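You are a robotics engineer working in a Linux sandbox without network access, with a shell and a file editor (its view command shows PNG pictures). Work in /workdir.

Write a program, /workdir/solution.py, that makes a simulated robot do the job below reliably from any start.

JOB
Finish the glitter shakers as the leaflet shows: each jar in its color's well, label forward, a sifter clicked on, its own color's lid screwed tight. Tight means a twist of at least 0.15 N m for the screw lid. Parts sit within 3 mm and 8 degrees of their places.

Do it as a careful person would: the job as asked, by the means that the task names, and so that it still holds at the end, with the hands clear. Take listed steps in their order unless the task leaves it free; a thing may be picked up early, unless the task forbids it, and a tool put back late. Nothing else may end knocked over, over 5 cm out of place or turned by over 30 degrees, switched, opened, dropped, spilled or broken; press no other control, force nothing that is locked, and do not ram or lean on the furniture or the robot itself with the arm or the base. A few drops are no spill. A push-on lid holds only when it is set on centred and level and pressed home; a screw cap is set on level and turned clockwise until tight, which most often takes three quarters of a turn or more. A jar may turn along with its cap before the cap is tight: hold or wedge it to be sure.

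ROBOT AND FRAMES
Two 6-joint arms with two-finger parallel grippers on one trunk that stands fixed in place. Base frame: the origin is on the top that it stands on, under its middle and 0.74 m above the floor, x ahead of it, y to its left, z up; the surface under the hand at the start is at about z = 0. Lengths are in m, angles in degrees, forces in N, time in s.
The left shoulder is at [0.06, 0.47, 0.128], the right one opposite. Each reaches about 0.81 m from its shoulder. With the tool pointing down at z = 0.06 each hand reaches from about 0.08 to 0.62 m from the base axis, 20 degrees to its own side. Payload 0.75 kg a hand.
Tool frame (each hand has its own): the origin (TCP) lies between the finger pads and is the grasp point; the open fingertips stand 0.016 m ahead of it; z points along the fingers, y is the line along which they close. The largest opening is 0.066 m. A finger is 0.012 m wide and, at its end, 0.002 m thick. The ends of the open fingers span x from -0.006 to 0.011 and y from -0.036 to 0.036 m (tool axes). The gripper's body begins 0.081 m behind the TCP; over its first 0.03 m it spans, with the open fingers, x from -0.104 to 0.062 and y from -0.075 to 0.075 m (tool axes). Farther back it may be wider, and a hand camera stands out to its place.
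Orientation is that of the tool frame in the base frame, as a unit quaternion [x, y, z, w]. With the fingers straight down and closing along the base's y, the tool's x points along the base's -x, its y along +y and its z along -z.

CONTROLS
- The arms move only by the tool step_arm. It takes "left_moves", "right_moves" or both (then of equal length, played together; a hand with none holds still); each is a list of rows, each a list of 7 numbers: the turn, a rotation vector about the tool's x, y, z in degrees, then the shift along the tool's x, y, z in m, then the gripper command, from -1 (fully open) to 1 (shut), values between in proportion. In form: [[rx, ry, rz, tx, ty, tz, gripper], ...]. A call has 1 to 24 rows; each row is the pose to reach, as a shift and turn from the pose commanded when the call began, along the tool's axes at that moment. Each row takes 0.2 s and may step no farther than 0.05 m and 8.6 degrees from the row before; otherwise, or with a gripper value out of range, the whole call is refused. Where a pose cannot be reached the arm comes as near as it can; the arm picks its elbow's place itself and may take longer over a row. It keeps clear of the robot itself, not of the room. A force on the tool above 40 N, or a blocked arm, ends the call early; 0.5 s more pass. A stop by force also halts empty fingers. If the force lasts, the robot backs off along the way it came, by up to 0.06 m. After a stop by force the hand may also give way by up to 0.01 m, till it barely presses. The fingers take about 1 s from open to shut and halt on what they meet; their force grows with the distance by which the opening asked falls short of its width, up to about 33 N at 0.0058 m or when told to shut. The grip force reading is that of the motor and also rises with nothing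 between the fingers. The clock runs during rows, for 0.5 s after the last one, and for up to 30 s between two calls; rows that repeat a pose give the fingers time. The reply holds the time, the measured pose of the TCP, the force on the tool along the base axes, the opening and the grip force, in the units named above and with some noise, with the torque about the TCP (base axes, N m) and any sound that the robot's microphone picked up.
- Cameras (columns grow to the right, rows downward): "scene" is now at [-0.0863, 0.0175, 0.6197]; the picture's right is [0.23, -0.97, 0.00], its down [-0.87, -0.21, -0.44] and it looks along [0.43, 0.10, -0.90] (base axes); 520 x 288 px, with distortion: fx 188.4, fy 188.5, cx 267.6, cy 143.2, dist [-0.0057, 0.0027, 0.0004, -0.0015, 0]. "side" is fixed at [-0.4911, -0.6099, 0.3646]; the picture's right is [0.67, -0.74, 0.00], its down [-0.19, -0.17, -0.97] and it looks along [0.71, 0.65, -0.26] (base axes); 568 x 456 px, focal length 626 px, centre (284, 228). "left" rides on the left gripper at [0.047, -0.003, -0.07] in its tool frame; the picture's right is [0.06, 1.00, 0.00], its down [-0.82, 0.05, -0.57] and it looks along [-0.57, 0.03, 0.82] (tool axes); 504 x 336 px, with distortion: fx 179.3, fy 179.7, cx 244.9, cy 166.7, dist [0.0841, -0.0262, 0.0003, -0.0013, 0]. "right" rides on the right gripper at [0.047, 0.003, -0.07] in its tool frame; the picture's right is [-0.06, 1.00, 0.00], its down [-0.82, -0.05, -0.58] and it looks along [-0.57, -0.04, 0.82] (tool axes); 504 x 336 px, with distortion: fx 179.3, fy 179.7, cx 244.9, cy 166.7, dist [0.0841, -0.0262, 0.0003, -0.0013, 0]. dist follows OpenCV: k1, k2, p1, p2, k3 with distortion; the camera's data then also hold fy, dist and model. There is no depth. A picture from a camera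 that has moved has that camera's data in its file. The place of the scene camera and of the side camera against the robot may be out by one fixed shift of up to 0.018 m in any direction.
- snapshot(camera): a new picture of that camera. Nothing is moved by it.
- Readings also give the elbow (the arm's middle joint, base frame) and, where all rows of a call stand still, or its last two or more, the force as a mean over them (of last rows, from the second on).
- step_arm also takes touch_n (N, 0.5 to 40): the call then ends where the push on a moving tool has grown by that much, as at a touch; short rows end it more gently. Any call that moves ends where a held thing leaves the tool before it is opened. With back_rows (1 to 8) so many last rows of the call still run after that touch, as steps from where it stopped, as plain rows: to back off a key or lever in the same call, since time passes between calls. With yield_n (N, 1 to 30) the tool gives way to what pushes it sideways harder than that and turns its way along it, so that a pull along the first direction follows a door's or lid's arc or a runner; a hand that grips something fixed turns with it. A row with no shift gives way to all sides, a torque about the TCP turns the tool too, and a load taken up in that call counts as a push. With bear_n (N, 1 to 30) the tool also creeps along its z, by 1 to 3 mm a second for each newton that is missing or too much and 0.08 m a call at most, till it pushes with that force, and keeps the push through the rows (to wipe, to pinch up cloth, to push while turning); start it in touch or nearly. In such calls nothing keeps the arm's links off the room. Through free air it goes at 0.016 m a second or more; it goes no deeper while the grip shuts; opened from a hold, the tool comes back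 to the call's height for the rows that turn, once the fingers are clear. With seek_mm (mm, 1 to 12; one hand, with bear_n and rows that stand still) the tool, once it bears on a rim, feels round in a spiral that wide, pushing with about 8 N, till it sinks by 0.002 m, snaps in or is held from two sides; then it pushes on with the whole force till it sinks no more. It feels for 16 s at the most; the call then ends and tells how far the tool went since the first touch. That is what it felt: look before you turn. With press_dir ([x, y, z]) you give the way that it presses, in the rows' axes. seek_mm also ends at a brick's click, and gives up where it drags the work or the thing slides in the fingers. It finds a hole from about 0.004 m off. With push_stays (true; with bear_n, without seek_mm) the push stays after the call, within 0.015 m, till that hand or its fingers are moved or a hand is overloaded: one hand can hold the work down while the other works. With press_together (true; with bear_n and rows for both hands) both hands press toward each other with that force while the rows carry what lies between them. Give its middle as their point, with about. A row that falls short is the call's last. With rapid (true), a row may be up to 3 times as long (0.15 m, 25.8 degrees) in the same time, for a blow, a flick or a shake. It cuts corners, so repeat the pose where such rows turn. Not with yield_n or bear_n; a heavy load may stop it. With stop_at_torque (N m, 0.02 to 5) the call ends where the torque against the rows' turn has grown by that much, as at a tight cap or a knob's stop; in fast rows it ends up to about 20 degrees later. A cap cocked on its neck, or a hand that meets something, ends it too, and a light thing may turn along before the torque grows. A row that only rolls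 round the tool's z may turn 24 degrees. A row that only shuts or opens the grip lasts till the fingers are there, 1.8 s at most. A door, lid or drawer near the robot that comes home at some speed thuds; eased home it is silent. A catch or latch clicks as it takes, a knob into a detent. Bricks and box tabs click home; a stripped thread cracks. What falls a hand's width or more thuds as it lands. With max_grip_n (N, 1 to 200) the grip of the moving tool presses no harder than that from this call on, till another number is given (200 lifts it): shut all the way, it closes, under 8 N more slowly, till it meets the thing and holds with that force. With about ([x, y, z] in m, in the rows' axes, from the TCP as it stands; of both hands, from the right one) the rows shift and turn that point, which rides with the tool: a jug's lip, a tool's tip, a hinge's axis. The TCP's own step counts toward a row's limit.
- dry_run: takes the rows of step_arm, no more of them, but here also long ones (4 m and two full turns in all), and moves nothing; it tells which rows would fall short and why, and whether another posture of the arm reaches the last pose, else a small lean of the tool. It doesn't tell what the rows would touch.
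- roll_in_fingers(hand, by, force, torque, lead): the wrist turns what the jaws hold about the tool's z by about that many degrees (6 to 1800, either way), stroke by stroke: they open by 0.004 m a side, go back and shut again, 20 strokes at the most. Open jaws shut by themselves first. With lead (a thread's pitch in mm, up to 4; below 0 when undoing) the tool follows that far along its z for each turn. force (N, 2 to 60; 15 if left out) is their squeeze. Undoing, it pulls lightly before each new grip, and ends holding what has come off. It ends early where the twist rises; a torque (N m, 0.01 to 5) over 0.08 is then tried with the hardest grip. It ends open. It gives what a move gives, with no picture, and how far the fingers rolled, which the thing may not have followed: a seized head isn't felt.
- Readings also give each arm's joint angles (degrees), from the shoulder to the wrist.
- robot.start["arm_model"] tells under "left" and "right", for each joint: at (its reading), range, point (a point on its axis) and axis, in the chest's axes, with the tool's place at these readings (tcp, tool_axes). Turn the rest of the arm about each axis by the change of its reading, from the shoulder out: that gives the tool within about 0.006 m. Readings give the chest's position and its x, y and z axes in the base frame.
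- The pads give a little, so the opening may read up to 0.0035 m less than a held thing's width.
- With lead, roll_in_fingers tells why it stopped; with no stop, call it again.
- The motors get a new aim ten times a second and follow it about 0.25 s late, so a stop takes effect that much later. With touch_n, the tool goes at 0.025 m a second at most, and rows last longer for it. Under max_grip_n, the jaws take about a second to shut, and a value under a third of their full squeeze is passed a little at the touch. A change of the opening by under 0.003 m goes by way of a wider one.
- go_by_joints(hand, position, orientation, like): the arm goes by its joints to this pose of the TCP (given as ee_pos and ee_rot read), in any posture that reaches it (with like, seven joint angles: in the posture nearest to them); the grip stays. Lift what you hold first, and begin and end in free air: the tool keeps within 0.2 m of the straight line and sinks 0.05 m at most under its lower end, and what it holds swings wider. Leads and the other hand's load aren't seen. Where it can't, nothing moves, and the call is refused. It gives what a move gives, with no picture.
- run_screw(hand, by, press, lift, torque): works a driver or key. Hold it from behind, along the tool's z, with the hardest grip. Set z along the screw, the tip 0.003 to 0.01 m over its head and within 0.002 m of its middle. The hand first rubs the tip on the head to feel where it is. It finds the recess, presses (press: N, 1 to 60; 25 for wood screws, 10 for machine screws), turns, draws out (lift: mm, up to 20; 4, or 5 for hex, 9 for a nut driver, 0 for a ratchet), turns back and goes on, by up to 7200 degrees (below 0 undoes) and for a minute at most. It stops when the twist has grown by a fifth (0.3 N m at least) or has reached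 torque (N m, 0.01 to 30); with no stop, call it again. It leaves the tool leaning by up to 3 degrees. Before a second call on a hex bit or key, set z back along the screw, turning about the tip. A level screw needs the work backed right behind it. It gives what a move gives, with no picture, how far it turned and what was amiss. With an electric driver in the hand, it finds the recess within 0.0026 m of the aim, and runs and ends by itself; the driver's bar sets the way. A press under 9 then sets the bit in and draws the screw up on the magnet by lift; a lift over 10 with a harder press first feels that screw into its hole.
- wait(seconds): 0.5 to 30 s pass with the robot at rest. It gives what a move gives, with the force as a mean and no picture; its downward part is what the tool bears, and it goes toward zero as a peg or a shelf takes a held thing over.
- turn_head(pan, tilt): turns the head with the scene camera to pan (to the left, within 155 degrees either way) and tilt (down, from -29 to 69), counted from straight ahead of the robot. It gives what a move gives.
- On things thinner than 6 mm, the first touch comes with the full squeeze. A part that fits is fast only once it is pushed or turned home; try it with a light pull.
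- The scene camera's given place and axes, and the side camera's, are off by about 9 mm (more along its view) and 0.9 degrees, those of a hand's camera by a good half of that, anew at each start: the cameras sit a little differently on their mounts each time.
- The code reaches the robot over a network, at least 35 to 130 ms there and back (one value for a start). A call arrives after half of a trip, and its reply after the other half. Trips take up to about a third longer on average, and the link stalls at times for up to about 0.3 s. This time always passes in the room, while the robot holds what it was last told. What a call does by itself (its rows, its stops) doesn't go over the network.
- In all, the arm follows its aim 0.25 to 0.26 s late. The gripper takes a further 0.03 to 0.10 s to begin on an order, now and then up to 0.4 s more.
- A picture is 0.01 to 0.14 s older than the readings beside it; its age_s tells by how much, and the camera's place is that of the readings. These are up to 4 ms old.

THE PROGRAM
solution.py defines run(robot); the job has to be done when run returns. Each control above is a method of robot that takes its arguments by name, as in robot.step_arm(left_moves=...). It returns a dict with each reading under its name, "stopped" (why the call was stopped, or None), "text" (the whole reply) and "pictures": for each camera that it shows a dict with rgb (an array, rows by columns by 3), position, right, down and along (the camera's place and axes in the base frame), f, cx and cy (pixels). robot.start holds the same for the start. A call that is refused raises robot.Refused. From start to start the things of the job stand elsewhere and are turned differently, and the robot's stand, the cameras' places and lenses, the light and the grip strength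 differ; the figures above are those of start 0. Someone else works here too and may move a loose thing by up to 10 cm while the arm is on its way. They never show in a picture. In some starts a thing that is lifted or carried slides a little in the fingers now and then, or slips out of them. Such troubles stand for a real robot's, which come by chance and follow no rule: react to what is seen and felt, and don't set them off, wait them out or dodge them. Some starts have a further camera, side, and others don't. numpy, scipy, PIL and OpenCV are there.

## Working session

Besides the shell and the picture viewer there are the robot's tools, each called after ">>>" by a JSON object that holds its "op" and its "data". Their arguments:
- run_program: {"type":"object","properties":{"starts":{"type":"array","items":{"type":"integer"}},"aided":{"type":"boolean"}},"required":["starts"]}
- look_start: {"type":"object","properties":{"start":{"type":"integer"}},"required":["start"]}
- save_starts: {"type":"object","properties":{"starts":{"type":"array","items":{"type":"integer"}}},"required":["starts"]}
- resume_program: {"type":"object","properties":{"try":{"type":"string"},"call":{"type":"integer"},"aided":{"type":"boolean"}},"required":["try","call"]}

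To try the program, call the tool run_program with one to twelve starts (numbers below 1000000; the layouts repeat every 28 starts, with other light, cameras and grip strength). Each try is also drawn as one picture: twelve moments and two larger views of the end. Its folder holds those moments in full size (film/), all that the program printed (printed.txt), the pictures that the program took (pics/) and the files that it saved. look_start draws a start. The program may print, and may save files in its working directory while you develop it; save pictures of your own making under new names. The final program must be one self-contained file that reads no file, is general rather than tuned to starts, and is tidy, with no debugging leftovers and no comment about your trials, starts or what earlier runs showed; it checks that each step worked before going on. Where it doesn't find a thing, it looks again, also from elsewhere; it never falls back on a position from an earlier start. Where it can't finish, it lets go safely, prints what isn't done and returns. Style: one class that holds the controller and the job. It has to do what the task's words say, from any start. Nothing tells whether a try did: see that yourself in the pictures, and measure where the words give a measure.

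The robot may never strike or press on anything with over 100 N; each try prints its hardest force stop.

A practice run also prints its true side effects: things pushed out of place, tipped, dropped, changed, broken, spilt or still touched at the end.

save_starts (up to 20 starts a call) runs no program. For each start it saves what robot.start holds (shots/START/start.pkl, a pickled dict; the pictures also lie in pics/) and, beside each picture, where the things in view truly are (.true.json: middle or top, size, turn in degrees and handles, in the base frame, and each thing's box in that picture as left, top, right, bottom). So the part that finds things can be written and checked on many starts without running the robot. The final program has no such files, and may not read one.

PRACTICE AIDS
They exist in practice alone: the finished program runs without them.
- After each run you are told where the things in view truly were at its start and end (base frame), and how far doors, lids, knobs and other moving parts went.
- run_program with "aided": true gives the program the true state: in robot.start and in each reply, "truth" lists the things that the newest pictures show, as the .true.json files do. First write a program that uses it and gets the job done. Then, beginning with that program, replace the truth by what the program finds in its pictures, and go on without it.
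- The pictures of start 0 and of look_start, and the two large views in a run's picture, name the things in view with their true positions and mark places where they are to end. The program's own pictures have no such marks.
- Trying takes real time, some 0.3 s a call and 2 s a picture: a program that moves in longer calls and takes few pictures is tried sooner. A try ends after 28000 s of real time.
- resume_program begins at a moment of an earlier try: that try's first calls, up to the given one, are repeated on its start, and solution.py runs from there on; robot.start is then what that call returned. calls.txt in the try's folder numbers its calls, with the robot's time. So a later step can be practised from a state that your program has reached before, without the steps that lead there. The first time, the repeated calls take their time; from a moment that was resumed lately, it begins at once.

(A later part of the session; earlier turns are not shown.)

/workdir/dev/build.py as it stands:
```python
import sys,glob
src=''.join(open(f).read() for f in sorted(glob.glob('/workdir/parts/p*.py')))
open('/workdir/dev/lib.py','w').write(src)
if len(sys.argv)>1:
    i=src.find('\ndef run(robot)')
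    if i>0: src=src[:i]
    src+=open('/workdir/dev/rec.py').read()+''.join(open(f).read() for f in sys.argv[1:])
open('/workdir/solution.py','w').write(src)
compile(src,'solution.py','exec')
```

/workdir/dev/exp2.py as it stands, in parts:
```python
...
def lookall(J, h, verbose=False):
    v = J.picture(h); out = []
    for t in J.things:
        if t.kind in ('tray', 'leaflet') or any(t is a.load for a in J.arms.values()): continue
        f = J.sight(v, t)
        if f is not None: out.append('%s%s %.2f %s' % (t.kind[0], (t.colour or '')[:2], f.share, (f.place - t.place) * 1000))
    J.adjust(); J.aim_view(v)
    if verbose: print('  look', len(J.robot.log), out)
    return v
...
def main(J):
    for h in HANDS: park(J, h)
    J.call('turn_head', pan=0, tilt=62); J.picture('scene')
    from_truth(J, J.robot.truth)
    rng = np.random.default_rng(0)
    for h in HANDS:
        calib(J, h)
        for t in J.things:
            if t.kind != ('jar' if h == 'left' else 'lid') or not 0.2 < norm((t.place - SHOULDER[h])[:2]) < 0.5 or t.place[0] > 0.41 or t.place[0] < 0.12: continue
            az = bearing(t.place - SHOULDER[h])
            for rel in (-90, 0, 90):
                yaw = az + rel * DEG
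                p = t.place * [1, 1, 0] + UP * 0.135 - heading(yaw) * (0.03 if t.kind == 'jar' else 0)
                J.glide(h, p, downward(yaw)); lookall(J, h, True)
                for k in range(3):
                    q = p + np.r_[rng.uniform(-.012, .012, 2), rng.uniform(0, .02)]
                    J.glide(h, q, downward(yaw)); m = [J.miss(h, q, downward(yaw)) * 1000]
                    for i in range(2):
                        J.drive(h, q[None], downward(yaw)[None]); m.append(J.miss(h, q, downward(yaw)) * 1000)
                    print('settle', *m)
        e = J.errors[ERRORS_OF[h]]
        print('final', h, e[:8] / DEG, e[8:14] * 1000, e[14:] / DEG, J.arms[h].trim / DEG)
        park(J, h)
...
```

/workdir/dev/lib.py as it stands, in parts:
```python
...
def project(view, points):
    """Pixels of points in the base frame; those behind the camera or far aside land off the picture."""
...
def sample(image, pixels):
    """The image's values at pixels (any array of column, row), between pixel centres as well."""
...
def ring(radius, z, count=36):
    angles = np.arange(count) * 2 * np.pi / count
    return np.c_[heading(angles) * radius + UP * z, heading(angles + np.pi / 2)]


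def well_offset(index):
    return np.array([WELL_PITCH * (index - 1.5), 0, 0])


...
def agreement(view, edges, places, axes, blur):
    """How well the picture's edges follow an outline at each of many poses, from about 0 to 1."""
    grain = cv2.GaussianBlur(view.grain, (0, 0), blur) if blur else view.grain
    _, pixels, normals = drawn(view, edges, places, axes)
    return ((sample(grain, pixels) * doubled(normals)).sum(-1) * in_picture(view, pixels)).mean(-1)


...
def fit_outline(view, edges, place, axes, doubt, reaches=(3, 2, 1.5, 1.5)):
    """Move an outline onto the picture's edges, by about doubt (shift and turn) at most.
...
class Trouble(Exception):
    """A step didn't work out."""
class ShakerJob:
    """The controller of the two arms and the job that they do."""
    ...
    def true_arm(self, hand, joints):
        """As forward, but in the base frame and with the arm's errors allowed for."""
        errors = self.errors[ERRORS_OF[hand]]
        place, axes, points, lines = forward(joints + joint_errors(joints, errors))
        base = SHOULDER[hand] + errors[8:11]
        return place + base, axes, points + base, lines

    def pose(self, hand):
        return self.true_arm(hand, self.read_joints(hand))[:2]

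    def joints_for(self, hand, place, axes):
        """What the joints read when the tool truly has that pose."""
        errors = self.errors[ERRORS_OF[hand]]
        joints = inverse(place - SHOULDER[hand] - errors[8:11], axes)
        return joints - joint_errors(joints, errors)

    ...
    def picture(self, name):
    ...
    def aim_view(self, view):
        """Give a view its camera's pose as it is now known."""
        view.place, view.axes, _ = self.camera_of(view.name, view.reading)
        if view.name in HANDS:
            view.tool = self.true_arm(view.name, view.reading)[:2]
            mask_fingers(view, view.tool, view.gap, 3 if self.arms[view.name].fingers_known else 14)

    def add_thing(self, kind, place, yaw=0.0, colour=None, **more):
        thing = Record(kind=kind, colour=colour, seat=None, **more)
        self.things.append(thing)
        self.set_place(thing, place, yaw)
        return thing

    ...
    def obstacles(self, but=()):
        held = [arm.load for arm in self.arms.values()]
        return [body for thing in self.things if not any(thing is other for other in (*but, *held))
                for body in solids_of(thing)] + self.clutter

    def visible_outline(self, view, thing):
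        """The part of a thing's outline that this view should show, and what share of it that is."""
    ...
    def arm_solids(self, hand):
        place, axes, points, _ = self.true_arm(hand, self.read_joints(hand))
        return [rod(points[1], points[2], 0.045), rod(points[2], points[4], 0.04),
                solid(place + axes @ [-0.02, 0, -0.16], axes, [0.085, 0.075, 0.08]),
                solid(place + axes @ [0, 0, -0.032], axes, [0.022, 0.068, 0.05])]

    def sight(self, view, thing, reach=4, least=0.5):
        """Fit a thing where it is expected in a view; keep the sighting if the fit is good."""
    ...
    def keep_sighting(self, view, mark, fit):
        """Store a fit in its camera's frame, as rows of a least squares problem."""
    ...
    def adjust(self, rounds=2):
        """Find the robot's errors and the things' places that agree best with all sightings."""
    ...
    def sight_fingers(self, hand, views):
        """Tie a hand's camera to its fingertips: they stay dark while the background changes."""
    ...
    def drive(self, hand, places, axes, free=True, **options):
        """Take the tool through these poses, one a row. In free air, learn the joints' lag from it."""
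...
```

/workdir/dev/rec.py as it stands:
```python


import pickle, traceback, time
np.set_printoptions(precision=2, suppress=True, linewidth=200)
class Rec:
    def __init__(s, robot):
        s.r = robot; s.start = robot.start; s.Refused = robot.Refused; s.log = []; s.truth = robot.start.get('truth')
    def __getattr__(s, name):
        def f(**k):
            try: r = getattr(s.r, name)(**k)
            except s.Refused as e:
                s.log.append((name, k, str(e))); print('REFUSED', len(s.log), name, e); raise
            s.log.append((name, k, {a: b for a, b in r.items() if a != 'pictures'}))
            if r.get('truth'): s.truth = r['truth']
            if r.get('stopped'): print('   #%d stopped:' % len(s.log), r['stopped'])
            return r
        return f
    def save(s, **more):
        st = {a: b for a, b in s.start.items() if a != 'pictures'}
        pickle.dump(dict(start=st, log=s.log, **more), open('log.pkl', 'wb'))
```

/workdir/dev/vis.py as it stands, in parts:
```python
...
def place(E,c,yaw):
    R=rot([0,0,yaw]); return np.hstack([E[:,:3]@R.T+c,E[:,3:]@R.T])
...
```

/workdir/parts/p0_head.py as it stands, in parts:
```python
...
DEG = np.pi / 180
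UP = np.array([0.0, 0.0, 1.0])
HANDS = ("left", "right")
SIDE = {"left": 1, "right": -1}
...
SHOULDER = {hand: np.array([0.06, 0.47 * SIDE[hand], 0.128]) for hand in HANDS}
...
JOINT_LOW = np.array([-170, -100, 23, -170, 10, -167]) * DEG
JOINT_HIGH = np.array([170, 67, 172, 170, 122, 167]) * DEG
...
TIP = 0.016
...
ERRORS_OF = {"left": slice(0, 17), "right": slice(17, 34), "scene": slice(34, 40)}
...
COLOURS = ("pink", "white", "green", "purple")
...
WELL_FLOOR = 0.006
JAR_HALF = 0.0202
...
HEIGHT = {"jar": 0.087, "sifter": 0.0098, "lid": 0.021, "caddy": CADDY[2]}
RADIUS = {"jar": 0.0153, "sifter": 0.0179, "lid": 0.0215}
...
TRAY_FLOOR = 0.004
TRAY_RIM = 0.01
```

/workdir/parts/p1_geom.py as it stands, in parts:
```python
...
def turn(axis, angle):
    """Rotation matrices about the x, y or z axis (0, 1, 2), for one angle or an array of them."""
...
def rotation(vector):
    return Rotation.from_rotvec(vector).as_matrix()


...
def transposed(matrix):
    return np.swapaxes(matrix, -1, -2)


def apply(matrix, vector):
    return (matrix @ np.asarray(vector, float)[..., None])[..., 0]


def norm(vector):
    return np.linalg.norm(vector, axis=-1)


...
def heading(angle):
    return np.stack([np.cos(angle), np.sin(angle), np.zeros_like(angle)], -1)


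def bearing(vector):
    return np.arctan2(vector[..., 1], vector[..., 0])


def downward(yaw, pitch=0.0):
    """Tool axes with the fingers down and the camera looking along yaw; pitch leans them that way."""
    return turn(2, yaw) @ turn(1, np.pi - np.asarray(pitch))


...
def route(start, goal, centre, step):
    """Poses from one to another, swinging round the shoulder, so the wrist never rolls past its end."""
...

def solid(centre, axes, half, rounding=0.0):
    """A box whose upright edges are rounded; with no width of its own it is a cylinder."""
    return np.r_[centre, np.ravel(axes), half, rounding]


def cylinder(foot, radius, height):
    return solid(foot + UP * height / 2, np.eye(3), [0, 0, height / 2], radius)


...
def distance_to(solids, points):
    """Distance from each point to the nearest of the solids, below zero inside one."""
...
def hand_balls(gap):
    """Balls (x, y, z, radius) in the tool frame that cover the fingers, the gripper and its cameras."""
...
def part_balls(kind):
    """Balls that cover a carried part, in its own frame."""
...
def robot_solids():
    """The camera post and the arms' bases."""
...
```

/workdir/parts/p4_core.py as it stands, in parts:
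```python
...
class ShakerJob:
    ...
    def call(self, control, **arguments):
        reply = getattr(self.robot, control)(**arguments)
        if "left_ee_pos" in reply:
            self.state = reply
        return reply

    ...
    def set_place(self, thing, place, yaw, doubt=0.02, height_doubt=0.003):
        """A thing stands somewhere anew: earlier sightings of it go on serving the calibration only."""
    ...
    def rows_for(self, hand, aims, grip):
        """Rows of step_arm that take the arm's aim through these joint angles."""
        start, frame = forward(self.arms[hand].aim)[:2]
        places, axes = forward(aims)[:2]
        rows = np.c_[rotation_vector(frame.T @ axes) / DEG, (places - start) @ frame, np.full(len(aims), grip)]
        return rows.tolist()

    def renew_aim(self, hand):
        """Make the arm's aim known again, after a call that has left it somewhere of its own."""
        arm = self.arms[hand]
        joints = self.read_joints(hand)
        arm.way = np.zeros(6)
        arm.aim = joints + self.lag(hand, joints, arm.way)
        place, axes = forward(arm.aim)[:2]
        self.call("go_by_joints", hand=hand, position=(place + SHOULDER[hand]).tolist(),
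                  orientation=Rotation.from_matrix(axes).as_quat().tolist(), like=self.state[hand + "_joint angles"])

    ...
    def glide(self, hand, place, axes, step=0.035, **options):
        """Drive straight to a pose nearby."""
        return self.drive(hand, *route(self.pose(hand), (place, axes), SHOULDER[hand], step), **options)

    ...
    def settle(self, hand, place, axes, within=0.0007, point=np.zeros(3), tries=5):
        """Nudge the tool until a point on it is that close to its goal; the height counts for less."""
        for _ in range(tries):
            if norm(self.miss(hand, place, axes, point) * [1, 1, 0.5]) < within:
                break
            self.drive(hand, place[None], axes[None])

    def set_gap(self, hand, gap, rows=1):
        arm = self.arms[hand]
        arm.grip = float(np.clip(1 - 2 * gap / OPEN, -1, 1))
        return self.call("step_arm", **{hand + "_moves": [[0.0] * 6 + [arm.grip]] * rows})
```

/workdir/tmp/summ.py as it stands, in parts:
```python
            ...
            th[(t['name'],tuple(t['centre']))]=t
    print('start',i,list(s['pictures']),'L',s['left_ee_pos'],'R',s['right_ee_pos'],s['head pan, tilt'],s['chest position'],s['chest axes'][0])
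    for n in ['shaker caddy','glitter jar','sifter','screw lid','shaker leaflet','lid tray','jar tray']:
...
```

View /workdir/tmp/a.png

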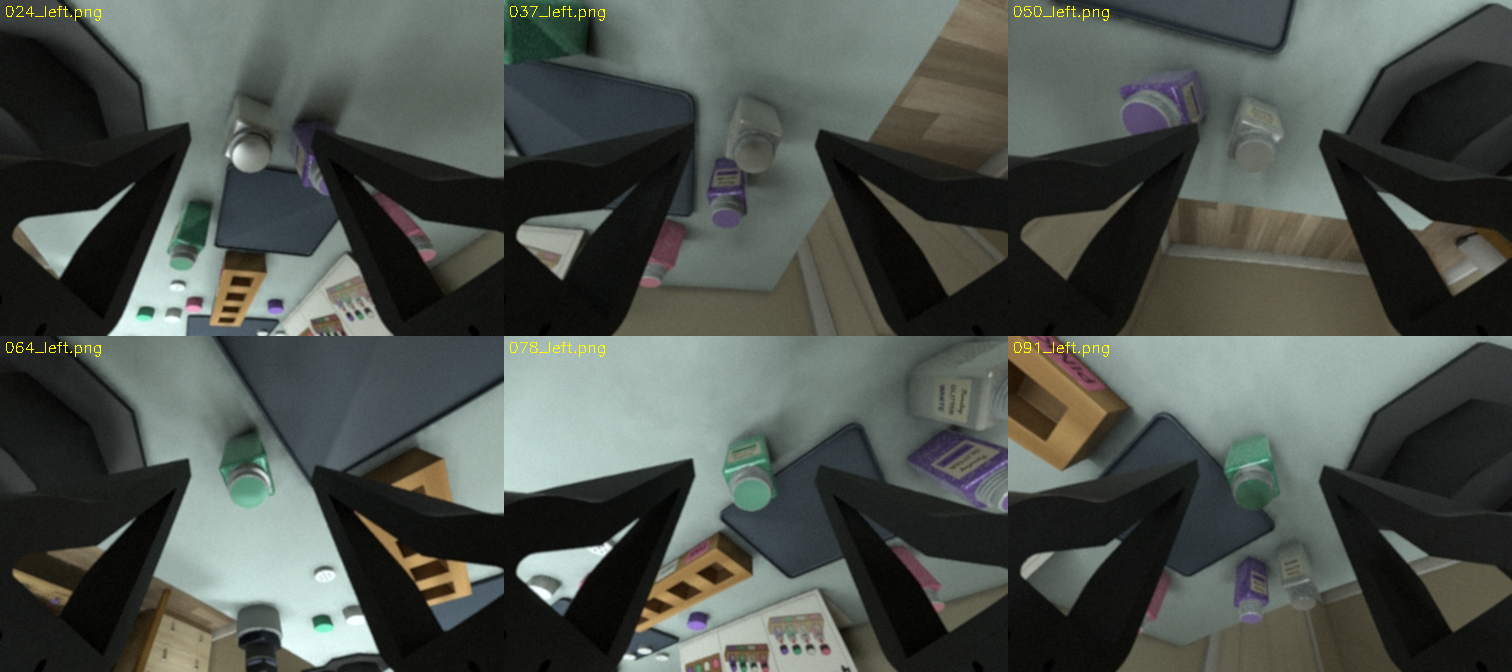

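View /workdir/tmp/b.png

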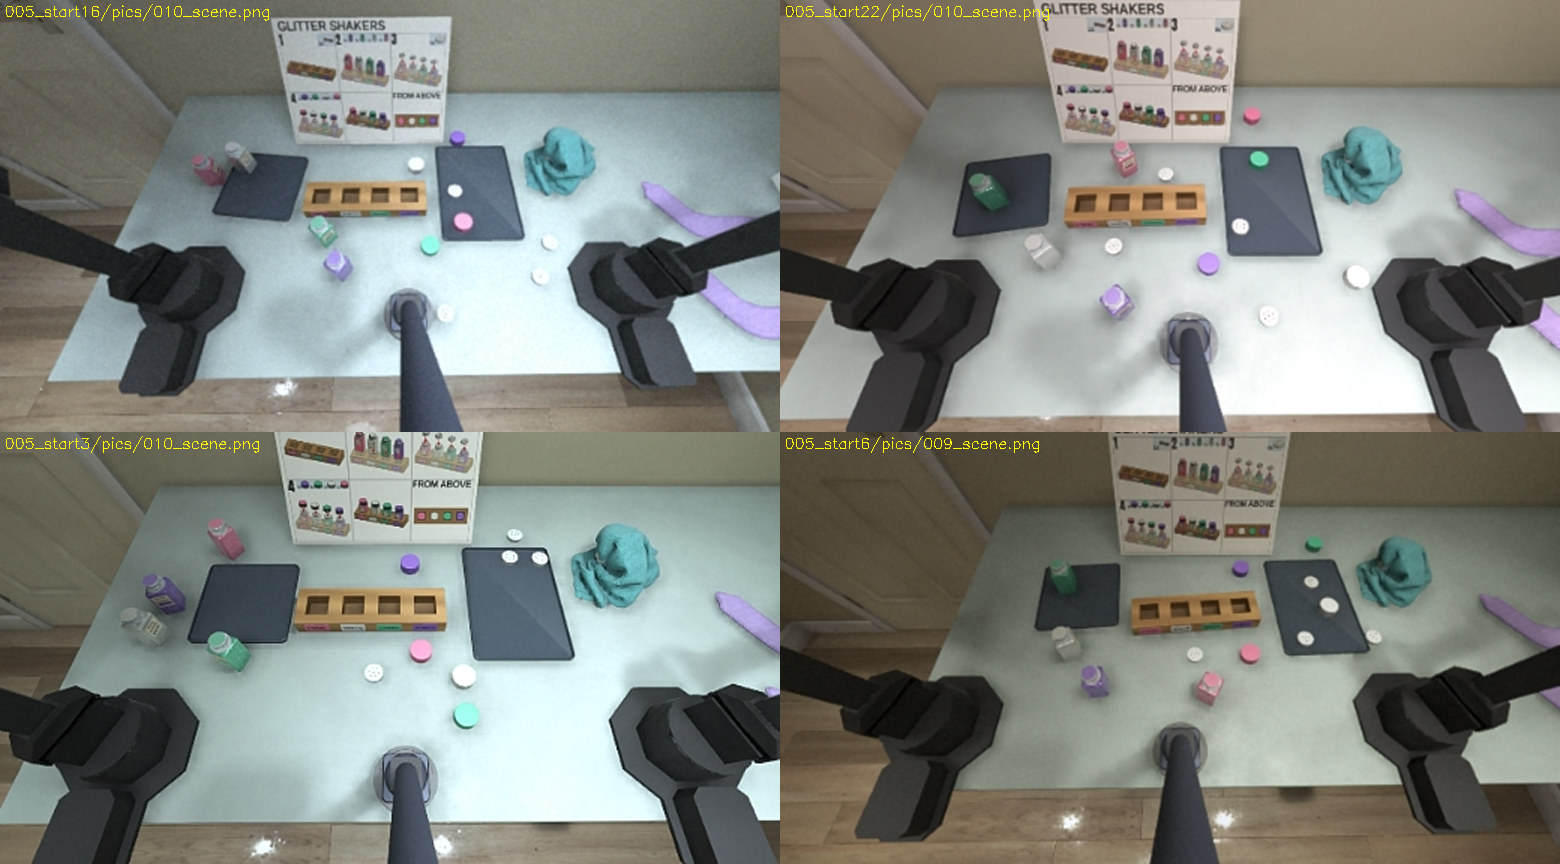

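```bash
cd /workdir && cat > parts/p5_plan.py <<'EOF'

    # -- Planning ------------------------------------------------------------------------------

    def within_reach(self, hand, places, axes):
        joints = self.joints_for(hand, places, axes)
        return ((joints > JOINT_LOW) & (joints < JOINT_HIGH)).all(-1)

    def clearance(self, hand, places, axes, gap, but=(), load=None):
        """The room left round the hand, its forearm and a load (kind, hold) at each pose; -1 if out of reach."""
        balls = hand_balls(gap)
        if load:
            carried, (place, frame) = part_balls(load[0]), load[1]
            balls = np.vstack([balls, np.c_[carried[:, :3] @ frame.T + place, carried[:, 3]]])
        points = places[..., None, :] + balls[:, :3] @ transposed(axes)
        other = HANDS[hand == "left"]
        solids = self.obstacles(but) + robot_solids() + self.arm_solids(other)
        room = (distance_to(solids, points) - balls[:, 3]).min(-1)
        bulk = balls[:, 2] < -0.04
        room = np.minimum(room, (points[..., bulk, 2] - balls[bulk, 3]).min(-1))
        elbow = self.true_arm(hand, self.joints_for(hand, places, axes))[2]
        forearm = np.stack([elbow[..., 2, :] * share + elbow[..., 4, :] * (1 - share) for share in (0.2, 0.4, 0.6)], -2)
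        room = np.minimum(room, distance_to(solids[-6:] + robot_solids()[:2], forearm).min(-1) - 0.04)
        return np.where(self.within_reach(hand, places, axes), room, -1)

    def load_of(self, hand):
        arm = self.arms[hand]
        return arm.load and (arm.load.kind, arm.hold)

    def raised(self, hand, place, axes, height, radius=1.0):
        """That pose, at least that high, and drawn in to a radius round the shoulder and into reach."""
        out = (place - SHOULDER[hand]) * [1, 1, 0]
        radii = np.maximum(min(norm(out), radius), 0.2 if height > place[2] + 0.08 else 0) - np.arange(30) * 0.004
        places = SHOULDER[hand] * [1, 1, 0] + out / norm(out) * radii[:, None] + UP * max(place[2], height)
        return places[np.argmax(self.within_reach(hand, places, axes))], axes

    def find_way(self, hand, start, goal):
        """Of a few ways over the things, the lowest that leaves room; and by how much it falls short."""
        best = None
        for radius in (1.0, 0.42, 0.3):
            for height in (0, 0.09, 0.13, 0.17, 0.2, 0.24, 0.3):
                stops = [start, self.raised(hand, *start, height), self.raised(hand, *start, height, radius),
                         self.raised(hand, *goal, height, radius), self.raised(hand, *goal, height), goal]
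                legs = [route(a, b, SHOULDER[hand], 0.012) for a, b in zip(stops, stops[1:])]
                places = np.vstack([start[0][None]] + [leg[0] for leg in legs])
                axes = np.vstack([start[1][None]] + [leg[1] for leg in legs])
                room = self.clearance(hand, places, axes, self.gap(hand), load=self.load_of(hand))
                swept = np.r_[0, np.cumsum(norm(np.diff(places * [1, 1, 0], axis=0))
                                           + 0.05 * norm(np.diff(axes[:, :, 0], axis=0)))]
                needed = np.minimum(room[0] + 0.25 * swept, room[-1] + 0.25 * (swept[-1] - swept))
                lack = (np.minimum(needed - 0.002, 0.022) - room).max()
                if best is None or lack < best[1]:
                    best = stops, lack, room.min()
                if lack <= 0:
                    return best
        return best

    def travel(self, hand, place, axes):
        """Take the tool to a pose by a way that keeps it and its load clear of everything."""
        stops, lack, room = self.find_way(hand, self.pose(hand), (place, axes))
        if lack > 0.002 and room < 0.004:
            raise Trouble(f"the {hand} hand finds no clear way")
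        places, frames = [], []
        for a, b in zip(stops, stops[1:]):
            if norm(a[0] - b[0]) + norm(a[1] - b[1]).max() > 1e-4:
                leg = route(a, b, SHOULDER[hand], 0.035)
                places += [*leg[0], b[0]]
                frames += [*leg[1], b[1]]
        if places and self.drive(hand, np.array(places[:-1]), np.array(frames[:-1]))["stopped"]:
            raise Trouble(f"the {hand} arm was stopped on its way")

    def park(self, hand):
        """Swing an arm out to its own side, clear of the work and of the head camera's view."""
        aside = SIDE[hand] * 70 * DEG
        self.travel(hand, SHOULDER[hand] * [1, 1, 0] + heading(aside) * 0.3 + UP * 0.25, downward(aside))

    def column(self, hand, places, axes, rises, gap, but, load=None):
        """The least room on the way straight up from each of these poses."""
        ways = places[..., None, :] + np.array(rises)[:, None] * UP
        return self.clearance(hand, ways, np.repeat(axes[..., None, :, :], len(rises), -3), gap, but, load).min(-1)

    def comfort(self, hand, places, axes):
        """A small bonus for poses with the wrist near its middle and the arm neither folded nor stretched."""
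        joints = self.joints_for(hand, places, axes)
        radius = norm((places - SHOULDER[hand])[..., :2])
        return -0.001 * (joints[..., 5] / np.pi) ** 2 - 0.02 * np.maximum(np.abs(radius - 0.36) - 0.14, 0)

    def grips(self, hand, part, pitches=(0,)):
        """The ways in which a hand can take a part, best first."""
        turns = np.arange(4) * np.pi / 2 if part.kind == "jar" else np.arange(24) * np.pi / 12
        found = []
        for pitch in pitches:
            holds = [hold_for(part.kind, angle, pitch * DEG) for angle in turns]
            places, axes = map(np.array, zip(*[tool_for(hold, part.place, part.yaw) for hold in holds]))
            if not self.within_reach(hand, places, axes).any():
                continue
            for spare in (0.018, 0.008):
                gap = WIDTH[part.kind] + spare
                room = self.column(hand, places, axes, [0, 0.01, 0.025, HOVER[part.kind]], gap, [part])
                merit = (np.minimum(room, 0.008) + 0.3 * spare + self.comfort(hand, places, axes)
                         - 0.0001 * abs(pitch))
                found += [Record(hand=hand, hold=hold, gap=gap, merit=m)
                          for hold, m, r in zip(holds, merit, room) if r > 0.0005]
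        return sorted(found, key=lambda grip: -grip.merit)

    def seat_of(self, kind, index):
        """Where a part's foot is when it is home in or over that well."""
        if kind == "jar":
            return self.caddy.place + turn(2, self.caddy.yaw) @ well_offset(index) + UP * WELL_FLOOR
        jar = self.seated("jar", index)
        return (jar.place if jar else self.seat_of("jar", index)) + UP * SEAT_HEIGHT[kind]

    def seated(self, kind, index):
        return next((thing for thing in self.things if thing.kind == kind and thing.seat == index), None)

    def fitting(self, hand, part, hold, index):
        """The best yaw for a part so held to be put home at that well, and its merit (below 0 if none)."""
        yaws = np.array([self.caddy.yaw]) + (0 if part.kind == "jar" else np.arange(24) * np.pi / 12)
        seat = self.seat_of(part.kind, index)
        places, axes = map(np.array, zip(*[tool_for(hold, seat, yaw) for yaw in yaws]))
        stack = [part] + [thing for thing in self.things if thing.seat == index]
        rises = [0, 0.02, 0.05] if part.kind == "jar" else [0, 0.03]
        room = self.column(hand, places, axes, rises, WIDTH[part.kind] + 0.009, stack)
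        merit = np.where(room > 0.001, 0.01 + np.minimum(room, 0.012) + self.comfort(hand, places, axes), -1)
        return yaws[merit.argmax()], merit.max()

    def direct_grip(self, part, index):
        """The best grip with which one hand can both take a part and put it home, if there is one."""
        best, most = None, -0.5
        for hand in HANDS:
            for grip in self.grips(hand, part)[:8 if part.kind == "jar" else 1]:
                merit = grip.merit + self.fitting(hand, part, grip.hold, index)[1]
                if merit > most:
                    best, most = grip, merit
        return best

    def stopover(self, hand, part, hold, index):
        """A free spot and yaw at which to stand a part so held, for a hand to take it home from there."""
        upright = [hold_for(part.kind, k * np.pi / 2, 0) for k in range(4)]
        takers = [taker for taker in HANDS if any(self.fitting(taker, part, each, index)[1] > 0 for each in upright)]
        spots = np.stack(np.meshgrid(np.arange(0.06, 0.5, 0.015), np.arange(-0.3, 0.3, 0.015), [0.0]), -1).reshape(-1, 3)
        trays = [solid(thing.place, turn(2, thing.yaw), [*thing.half, 0.02]) for thing in self.things
                 if thing.kind == "tray"]
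        free = distance_to(self.obstacles([part]) + robot_solids() + trays, spots + UP * 0.005)
        ways = {name: norm((spots - SHOULDER[name])[:, :2]) for name in HANDS}
        merit = np.minimum(free, 0.07) - 0.05 * norm(spots - part.place)
        merit -= 0.5 * np.maximum(ways[hand] - 0.49, 0)
        merit -= 0.5 * np.min([np.maximum(ways[taker] - 0.49, 0) for taker in takers] or [0], axis=0)
        for spot in spots[np.argsort(-np.where(free > 0.035, merit, -9))[:40]]:
            yaws = np.arange(24) * np.pi / 12
            places, axes = map(np.array, zip(*[tool_for(hold, spot, yaw) for yaw in yaws]))
            room = self.column(hand, places, axes, [0, 0.02, 0.05], WIDTH[part.kind] + 0.012, [part], (part.kind, hold))
            ranks = np.minimum(room, 0.015) + self.comfort(hand, places, axes)
            if room[ranks.argmax()] < 0.005:
                continue
            before = part.place, part.yaw
            part.place, part.yaw = spot, yaws[ranks.argmax()]
            onward = self.direct_grip(part, index)
            part.place, part.yaw = before
            if onward:
                return spot, yaws[ranks.argmax()]
        return None

    def choose_grip(self, part, index):
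        """A grip that takes a part home, or else one that takes it to a stopover."""
        grip = self.direct_grip(part, index)
        if grip:
            return grip
        grips = [grip for hand in HANDS for grip in self.grips(hand, part, (0, 10, 18, 26, -12, -24))[:3]]
        for grip in sorted(grips, key=lambda grip: -grip.merit):
            if self.stopover(grip.hand, part, grip.hold, index):
                return grip
        raise Trouble(f"no hand can get at the {part.kind}")
EOF
python3 - <<'EOF'
import re
p='/workdir/parts/p0_head.py'; s=open(p).read()
s=s.replace('''TRAY_RIM = 0.01
''','''TRAY_RIM = 0.01
SEAT_HEIGHT = {"sifter": 0.0795, "lid": 0.071}

# How each kind of part is held: its width, the point of the tool that lies on its axis, the height
# of that point over its foot, and how far over its grip the hand takes a last look.
WIDTH = {"jar": 2 * JAR_HALF, "sifter": 2 * RADIUS["sifter"], "lid": 2 * RADIUS["lid"]}
GRIP_POINT = {"jar": [0.002, 0, 0.004], "sifter": [0.004, 0, TIP], "lid": [0.001, 0, TIP]}
GRIP_HEIGHT = {"jar": 0.054, "sifter": 0.0025, "lid": 0.004}
HOVER = {"jar": 0.06, "sifter": 0.03, "lid": 0.035}
''')
open(p,'w').write(s)
p='/workdir/parts/p1_geom.py'; s=open(p).read()
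s=s.replace('''def solid(centre''','''def hold_for(kind, yaw, pitch):
    """A part's place and axes in the frame of a tool that grips it at that yaw against the part."""
    tool = downward(yaw, pitch)
    height = GRIP_HEIGHT[kind] + 0.005 * abs(np.sin(pitch))
    return GRIP_POINT[kind] - height * tool[2], tool.T


def tool_for(hold, place, yaw):
    """The pose of the tool when the part that it so holds stands upright at that place and yaw."""
    axes = turn(2, yaw) @ hold[1].T
    return place - axes @ hold[0], axes


def solid(centre''')
open(p,'w').write(s)
EOF
cat > dev/aid.py <<'EOF'

NAMES = {'shaker caddy': 'caddy', 'glitter jar': 'jar', 'sifter': 'sifter', 'screw lid': 'lid', 'shaker leaflet': 'leaflet', 'lid tray': 'tray', 'jar tray': 'tray'}
def colour_at(view, p):
    pts = p + np.vstack([ring(r, 0, 8)[:, :3] for r in (0.002, 0.006)])
    c = np.median(sample(view.smooth, project(view, pts)), 0) + 5
    ab = np.log(c[[0, 2]] / c[1])
    if norm(ab) < 0.2: return 'white'
    return ['pink', 'green', 'purple'][np.argmax(np.array([[.93, .37], [-.91, -.41], [.38, .92]]) @ ab)]
def from_truth(J, T, view=None):
    for t in T:
        k = NAMES.get(t['name'])
        if not k:
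            if 'shirt' in t['name']: J.clutter.append(cylinder(np.array([*t['centre'][:2], 0]), 0.095, 0.07))
            continue
        th = J.add_thing(k, [*t['centre'][:2], t['foot_top_z'][0]], t['yaw'] * DEG)
        if k == 'tray': th.half = np.array(t['size'][:2]) / 2
        if k == 'caddy': J.caddy = th
    if view is not None:
        coarse_turn(J, view); J.adjust(3); J.aim_view(view)
        for th in J.things:
            if th.kind in ('jar', 'lid'): th.colour = colour_at(view, th.place + UP * HEIGHT[th.kind])
        print([(t.kind[0], t.colour) for t in J.things if t.colour])
def coarse_turn(J, view):
    edges, _ = J.visible_outline(view, J.caddy)
    a = np.arange(-6, 6.1, 1) * DEG
    G = np.stack(np.meshgrid(a, a, a), -1).reshape(-1, 3); R = rotation(G)
    places = view.place + apply(R, J.caddy.place - view.place); axes = R @ turn(2, J.caddy.yaw)
    k = agreement(view, edges[::2], places, axes, 1.5).argmax()
    fit = fit_outline(view, edges, places[k], axes[k], [.01] * 3 + [3 * DEG] * 3, (5, 4, 3, 2, 1.5, 1.5))
    J.keep_sighting(view, J.caddy.mark, fit)
def calib(J, h):
    az = bearing(J.caddy.place - SHOULDER[h]); views = []
    for rel, back in ((0, 0.1), (-70, 0.06), (70, 0.06), (0, 0.2)):
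        c = J.caddy.place - heading(az) * back
        yaw = az + rel * DEG
        J.travel(h, *J.raised(h, c + UP * 0.2, downward(yaw), 0.2))
        v = J.picture(h); views.append(v)
        if len(views) == 1: coarse_turn(J, v); J.adjust(4); J.aim_view(v)
        for t in J.things:
            if t.kind not in ('tray', 'leaflet'): J.sight(v, t, 6)
        J.adjust(3)
    for v in views: J.aim_view(v)
    f = J.sight_fingers(h, views); J.adjust(3)
    e = J.errors[ERRORS_OF[h]]
    print('calib', h, 'fingers', f.share, e[:8] / DEG, e[8:14] * 1000, e[14:] / DEG)
def truth_near(J, kind, p):
    T = [t for t in J.robot.truth if NAMES.get(t['name']) == kind]
    return min(T, key=lambda t: norm(np.array(t['centre']) - p)) if T else None
EOF
python3 dev/build.py && cat > tmp/plan_test.py <<'EOF'
import sys,pickle,json,time
sys.path.insert(0,'/workdir/dev')
exec(open('/workdir/dev/lib.py').read()); exec(open('/workdir/dev/aid.py').read())
np.set_printoptions(precision=2, suppress=True, linewidth=200)
import glob
def load(s):
    st=pickle.load(open(f'/workdir/shots/{s}/start.pkl','rb'))
    T={}
    for f in glob.glob(f'/workdir/shots/{s}/pics/*.true.json'):
        d=json.load(open(f)); d=d if isinstance(d,list) else d.get('things',d)
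        for t in d: T[(t['name'],tuple(t['centre']))]=t
    return st,list(T.values())
def setpose(J,h,p,a):
    J.state=dict(J.state); J.state[h+'_ee_pos']=p; J.state[h+'_ee_rot']=Rotation.from_matrix(a).as_quat()
def parked(J,h):
    a=SIDE[h]*70*DEG; setpose(J,h,SHOULDER[h]*[1,1,0]+heading(a)*.3+UP*.25,downward(a))
if __name__=='__main__':
  for s in map(int,sys.argv[1:]):
    st,T=load(s); J=ShakerJob(Record(start=st)); from_truth(J,T)
    for h in HANDS: parked(J,h)
    out=[];t0=time.time()
    for kind in ('jar','sifter','lid'):
        P=[t for t in J.things if t.kind==kind]
        for i,p in enumerate(P):
            try:
                for k in range(2):
                    g=J.choose_grip(p,i); h=g.hand
                    pl,ax=tool_for(g.hold,p.place,p.yaw)
                    w=J.find_way(h,J.pose(h),(pl+UP*HOVER[kind],ax))
                    tag='%s%s'%(kind[0],h[0].upper())+('p%d'%round(np.arccos(-ax[2,2])/DEG) if ax[2,2]>-.999 else '')+('n' if g.gap<WIDTH[kind]+.01 else '')
                    if w[1]>0: tag+='!%.0f/%.0f'%(w[1]*1000,w[2]*1000)
                    yaw,m=J.fitting(h,p,g.hold,i)
                    direct=m>0 and ax[2,2]<-.999
                    if direct: goal=J.seat_of(kind,i)
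                    else: goal,yaw=J.stopover(h,p,g.hold,i); tag+='>'
                    J.arms[h].load,J.arms[h].hold=p,g.hold
                    p2,a2=tool_for(g.hold,goal,yaw)
                    J.state[h+'_finger_gap']=WIDTH[kind]
                    w=J.find_way(h,(pl+UP*.03,ax),(p2+UP*(.045 if kind=='jar' else .03),a2))
                    J.state[h+'_finger_gap']=.06
                    if w[1]>0: tag+='?%.0f/%.0f'%(w[1]*1000,w[2]*1000)
                    J.arms[h].load=None; p.place,p.yaw=goal,yaw; out.append(tag)
                    if direct: p.seat=i; break
            except Trouble as e: out.append('FAIL(%s %s)'%(e,p.place))
    print(s,'%.1fs'%(time.time()-t0),' '.join(out))
EOF
python3 tmp/plan_test.py $(seq 0 27)
```

```text
0 2.2s jL jL jL jR sL sR> sL sR> sL sR lR> lL lR> lL lL lR
1 1.2s jL jL jL jL sR> sL sL sR sR lL lR lR lR
2 1.3s jL jL jL> jR jL> jR sR sL sR sR lR lR lR lRp10> lR
3 2.2s jL jL jL jL> jR sR> sL sL sR sR lL lR> lL lR lRp10> lR
4 2.0s jL jL jL jL sR sR sR> sL sR> sL lR lL lR> lL lR> lL
5 1.9s jL jL jL jL sL sL sR sL> sR lR> lL lR> lL lR lR
6 1.7s jL jL jL> jR jL> jR sL sR sR sR lR> lL lR lR lR
7 2.2s jL jL jL jL sR> sL sR> sL sR sR lR> lL lR> lL lR lR
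8 2.4s jL jL jL jL> jR sR> sL sL sRp12> sR sR lR> lL lR> lL lR lR
9 3.3s jL?0/2 jL jL jL sR> sL sR> sL sR> sL sR> sL lR> lL lL lR> lL lR> lL
10 3.0s jL jL jL jL sR> sL sR> sL sL sR> sL lR> lL lL lR> lL lR> lL
11 2.2s jL jL jL jL> jR sL sR> sL sL sR lRp10> lL lRp12> lL lR lR
12 2.5s jL jL jL jL sR sR> sL sL sL lR lR> lL lR> lL lR> lL
13 2.9s jL jL jL jL sRp12> sL sR> sL sL sR> sL lR> lL lL lR> lL lR> lL
14 3.1s jL jL jL jL> jR sR> sL sR sR sL> sR lR> lL lR lR lR
15 2.5s jL jL jL jL> jR sR> sL sR> sL sR sR lL lR> lL lR lR
16 3.0s jL jL jL jL sR> sL sRp12> sL sR> sL sR lR> lL lR> lL lL lRn
17 1.9s jL jL jR jL> jR sR> sL sR sR sR lR> lL lR lR lR
18 3.5s jL jL jL jL sR> sL sR> sL sL sR> sL lR> lL lR> lL lL lR> lL
19 1.6s jL jL jL jL sL sR> sL sR sR lR> lL lL lL lR
20 4.2s jL jL jL jL sLp10> sL sR> sL sL sR> sL lR> lL lR> lL lR> lL lL
21 3.7s jL jL jL jL sR> sL sL sR> sL sL lR> lL lR> lL lR> lL lL
22 3.2s jL jL jL jL sR> sL sL sR> sL sL lR> lL lR> lL lR> lL lR
23 2.9s jL jL jL jL sL sR> sL sR> sL sR> sL lL lR> lL lR> lL lR> lL
24 2.3s jL jL jL jL sL sR> sL sR> sL sR lRn> lL lR> lL lL lL
25 1.8s jL jL jL> jR jR sR> sL sR sR sR lR> lL lR lR lR
26 1.7s jLp18> jL jL jL> jR jR sL sR sR sR lR> lL lR lR lR
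27 3.9s jL jL jL jRp26> jR sR> sL sL sR sR lR> lL lR> lL lR lRp24> lR
```

```bash
cd /workdir && cat > dev/exp3.py <<'EOF'

def short(r):
    t = r['text']; return ' | '.join(l for l in t.split('\n') if not any(k in l for k in ('_ee_', 'wrist_force', '_torque:', 'finger_gap', 'grip_force', 'joint angles', '_elbow', 'chest', 'head pan', 'time:')))[:400]
def lookall(J, h, main=None):
    v = J.picture(h); out = []
    for t in J.things:
        if t.kind in ('tray', 'leaflet') or any(t is a.load for a in J.arms.values()): continue
        if t.seat is not None and t.kind != 'lid' and J.seated({'jar': 'sifter', 'sifter': 'lid'}[t.kind], t.seat): continue
        if J.arms[h].load is not None and t is not main: continue
        f = J.sight(v, t, 8 if t is main else 4)
        if f is not None and t is main: out.append('%s%s %.2f %s' % (t.kind[0], (t.colour or '')[:2], f.share, (f.place - t.place) * 1000))
    before = main.place.copy()
    J.adjust(); J.aim_view(v)
    print('  look', len(J.robot.log), out, 'moved', (main.place - before) * 1000)
    return v
def foot(J, h):
    p, a = J.pose(h); return p + a @ J.arms[h].hold[0]
def rep(J, h, tag, r, ref):
    print('   %s #%d foot-ref %s F %s T %s gap %.1f gf %.0f %s' % (tag, len(J.robot.log), (foot(J, h) - ref) * 1000, np.array(r[h + '_wrist_force']), np.array(r[h + '_torque']), r[h + '_finger_gap'] * 1000, r[h + '_grip_force'], short(r)))
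def take(J, g, part):
    h = g.hand; arm = J.arms[h]
    J.set_gap(h, g.gap)
    p, a = tool_for(g.hold, part.place, part.yaw)
    J.travel(h, p + UP * HOVER[part.kind], a)
    lookall(J, h, part)
    p, a = tool_for(g.hold, part.place, part.yaw)
    J.glide(h, p + UP * HOVER[part.kind] * .7, a)
    J.glide(h, p, a, 0.015); J.settle(h, p, a, 0.001)
    J.picture(h)
    arm.hold = g.hold
    rep(J, h, 'at', J.state, part.place)
    r = J.set_gap(h, 0); rep(J, h, 'shut', r, part.place)
    p1, a1 = J.pose(h); hp = a1.T @ (part.place - p1); hp[1] = 0
    arm.hold = (hp, g.hold[1]); arm.load = part
    r = J.glide(h, p + UP * 0.03, a, 0.015); rep(J, h, 'lift', r, part.place)
    J.picture(h)
def release(J, h, part, place, yaw, seat=None):
    arm = J.arms[h]
    r = J.set_gap(h, WIDTH[part.kind] + 0.009); rep(J, h, 'open', r, place)
    arm.load = None; part.seat = seat; J.set_place(part, place, yaw, 0.003)
    if seat is not None: J.marks[part.mark].doubt[2] = 0.002
    p, a = J.pose(h)
    J.glide(h, *J.raised(h, p, a, p[2] + HOVER[part.kind]), 0.015)
    lookall(J, h, part)
    t = truth_near(J, part.kind, place); c = truth_near(J, 'caddy', J.caddy.place)
    print('   truth', t, '| caddy', c['centre'], c['yaw'])
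def stand(J, h, part, spot, yaw):
    p, a = tool_for(J.arms[h].hold, spot, yaw)
    J.travel(h, p + UP * 0.03, a)
    r = J.glide(h, p - UP * 0.001, a, 0.01); rep(J, h, 'stand', r, spot)
    release(J, h, part, foot(J, h) * [1, 1, 0], yaw)
def insert(J, h, part, i, yaw):
    arm = J.arms[h]
    p, a = tool_for(arm.hold, J.seat_of('jar', i), J.caddy.yaw)
    J.travel(h, p + UP * 0.047, a)
    lookall(J, h, J.caddy)
    seat = J.seat_of('jar', i); p, a = tool_for(arm.hold, seat, J.caddy.yaw)
    J.glide(h, p + UP * 0.038, a); J.settle(h, p + UP * 0.038, a, point=arm.hold[0])
    rep(J, h, 'hover', J.state, seat); J.picture(h)
    for z in (0.024, 0.012, 0.004, 0, -0.002, -0.004):
        r = J.glide(h, p + UP * z, a, 0.005, free=False); rep(J, h, 'in %.0f' % (z * 1000), r, seat)
        if foot(J, h)[2] - seat[2] - z > 0.006: break
    release(J, h, part, seat, J.caddy.yaw, i)
def over(J, h, part, i, yaw):
    arm = J.arms[h]; under = J.seated('sifter' if part.kind == 'lid' else 'jar', i)
    top = lambda: under.place + UP * HEIGHT[under.kind]
    p, a = tool_for(arm.hold, top(), yaw)
    J.travel(h, *J.raised(h, p + UP * 0.025 - a[:, 0] * 0.035, a, 0))
    lookall(J, h, under)
    p, a = tool_for(arm.hold, top(), yaw)
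    J.glide(h, p + UP * 0.015, a, .015); J.glide(h, p + UP * 0.005, a, .01); J.settle(h, p + UP * 0.005, a, point=arm.hold[0])
    rep(J, h, 'hover', J.state, top()); J.picture(h)
    return p, a, top()
def press(J, h, part, i, yaw):
    p, a, top = over(J, h, part, i, yaw)
    f0 = J.state[h + '_wrist_force'][2]
    for z in range(2, 34, 2):
        r = J.glide(h, p - UP * z * .001, a, 0.005, free=False); rep(J, h, 'dn %d' % z, r, top)
        if r['stopped'] or r[h + '_wrist_force'][2] - f0 > 28 or 'click' in r['text']: break
    J.picture(h)
    here = foot(J, h)
    if not r['stopped']: r = J.glide(h, p + UP * (here[2] - top[2]), a, 0.005, free=False); rep(J, h, 'ease', r, top)
    release(J, h, part, np.r_[top[:2], here[2]], yaw, i)
def screw(J, h, part, i, yaw):
    p, a, top = over(J, h, part, i, yaw)
    for z in range(2, 26, 2):
        r = J.glide(h, p - UP * z * .001, a, 0.005, free=False); rep(J, h, 'dn %d' % z, r, top)
        if r['stopped'] or foot(J, h)[2] - top[2] + z * .001 > 0.004: break
    J.picture(h)
    for k in range(2):
        r = J.call('roll_in_fingers', hand=h, by=720, force=15, torque=0.3, lead=3); rep(J, h, 'roll', r, top)
        print('   t', r['time'], r[h + '_joint angles'], truth_near(J, 'lid', top))
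    J.arms[h].aim = None
    release(J, h, part, np.r_[top[:2], foot(J, h)[2]], yaw, i)
def main(J):
    for h in HANDS:
        a = SIDE[h] * 70 * DEG
        J.glide(h, SHOULDER[h] * [1, 1, 0] + heading(a) * 0.3 + UP * 0.25, downward(a))
    J.call('turn_head', pan=0, tilt=62); v = J.picture('scene')
    from_truth(J, J.robot.truth, v)
    for h in HANDS: calib(J, h); J.park(h)
    last = 'left'
    for kind in ('jar', 'sifter', 'lid'):
        for i in (0, 1, 3):
            part = min([t for t in J.things if t.kind == kind and t.seat is None and t.colour in (None, COLOURS[i])], key=lambda t: norm(t.place - J.seat_of('jar', i)))
            for k in range(2):
                g = J.choose_grip(part, i); h = g.hand
                print('==', kind, i, h, 't', J.state['time'])
                if h != last: J.park(last); last = h
                take(J, g, part)
                yaw, m = J.fitting(h, part, g.hold, i)
                if m > 0 and g.hold[1][2, 2] < -.999:
                    {'jar': insert, 'sifter': press, 'lid': screw}[kind](J, h, part, i, yaw); break
                stand(J, h, part, *J.stopover(h, part, g.hold, i))
    J.park(last); J.picture('scene')
def run(robot):
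    import sys
    so = sys.stdout; sys.stdout = open('out.txt', 'w')
    r = Rec(robot); J = ShakerJob(r)
    try: main(J)
    except Exception: traceback.print_exc(file=so); traceback.print_exc(file=sys.stdout)
    sys.stdout.close(); sys.stdout = so
    r.save(errors=J.errors)
EOF
python3 dev/build.py dev/aid.py dev/exp3.py
```

```text
(no output)
```

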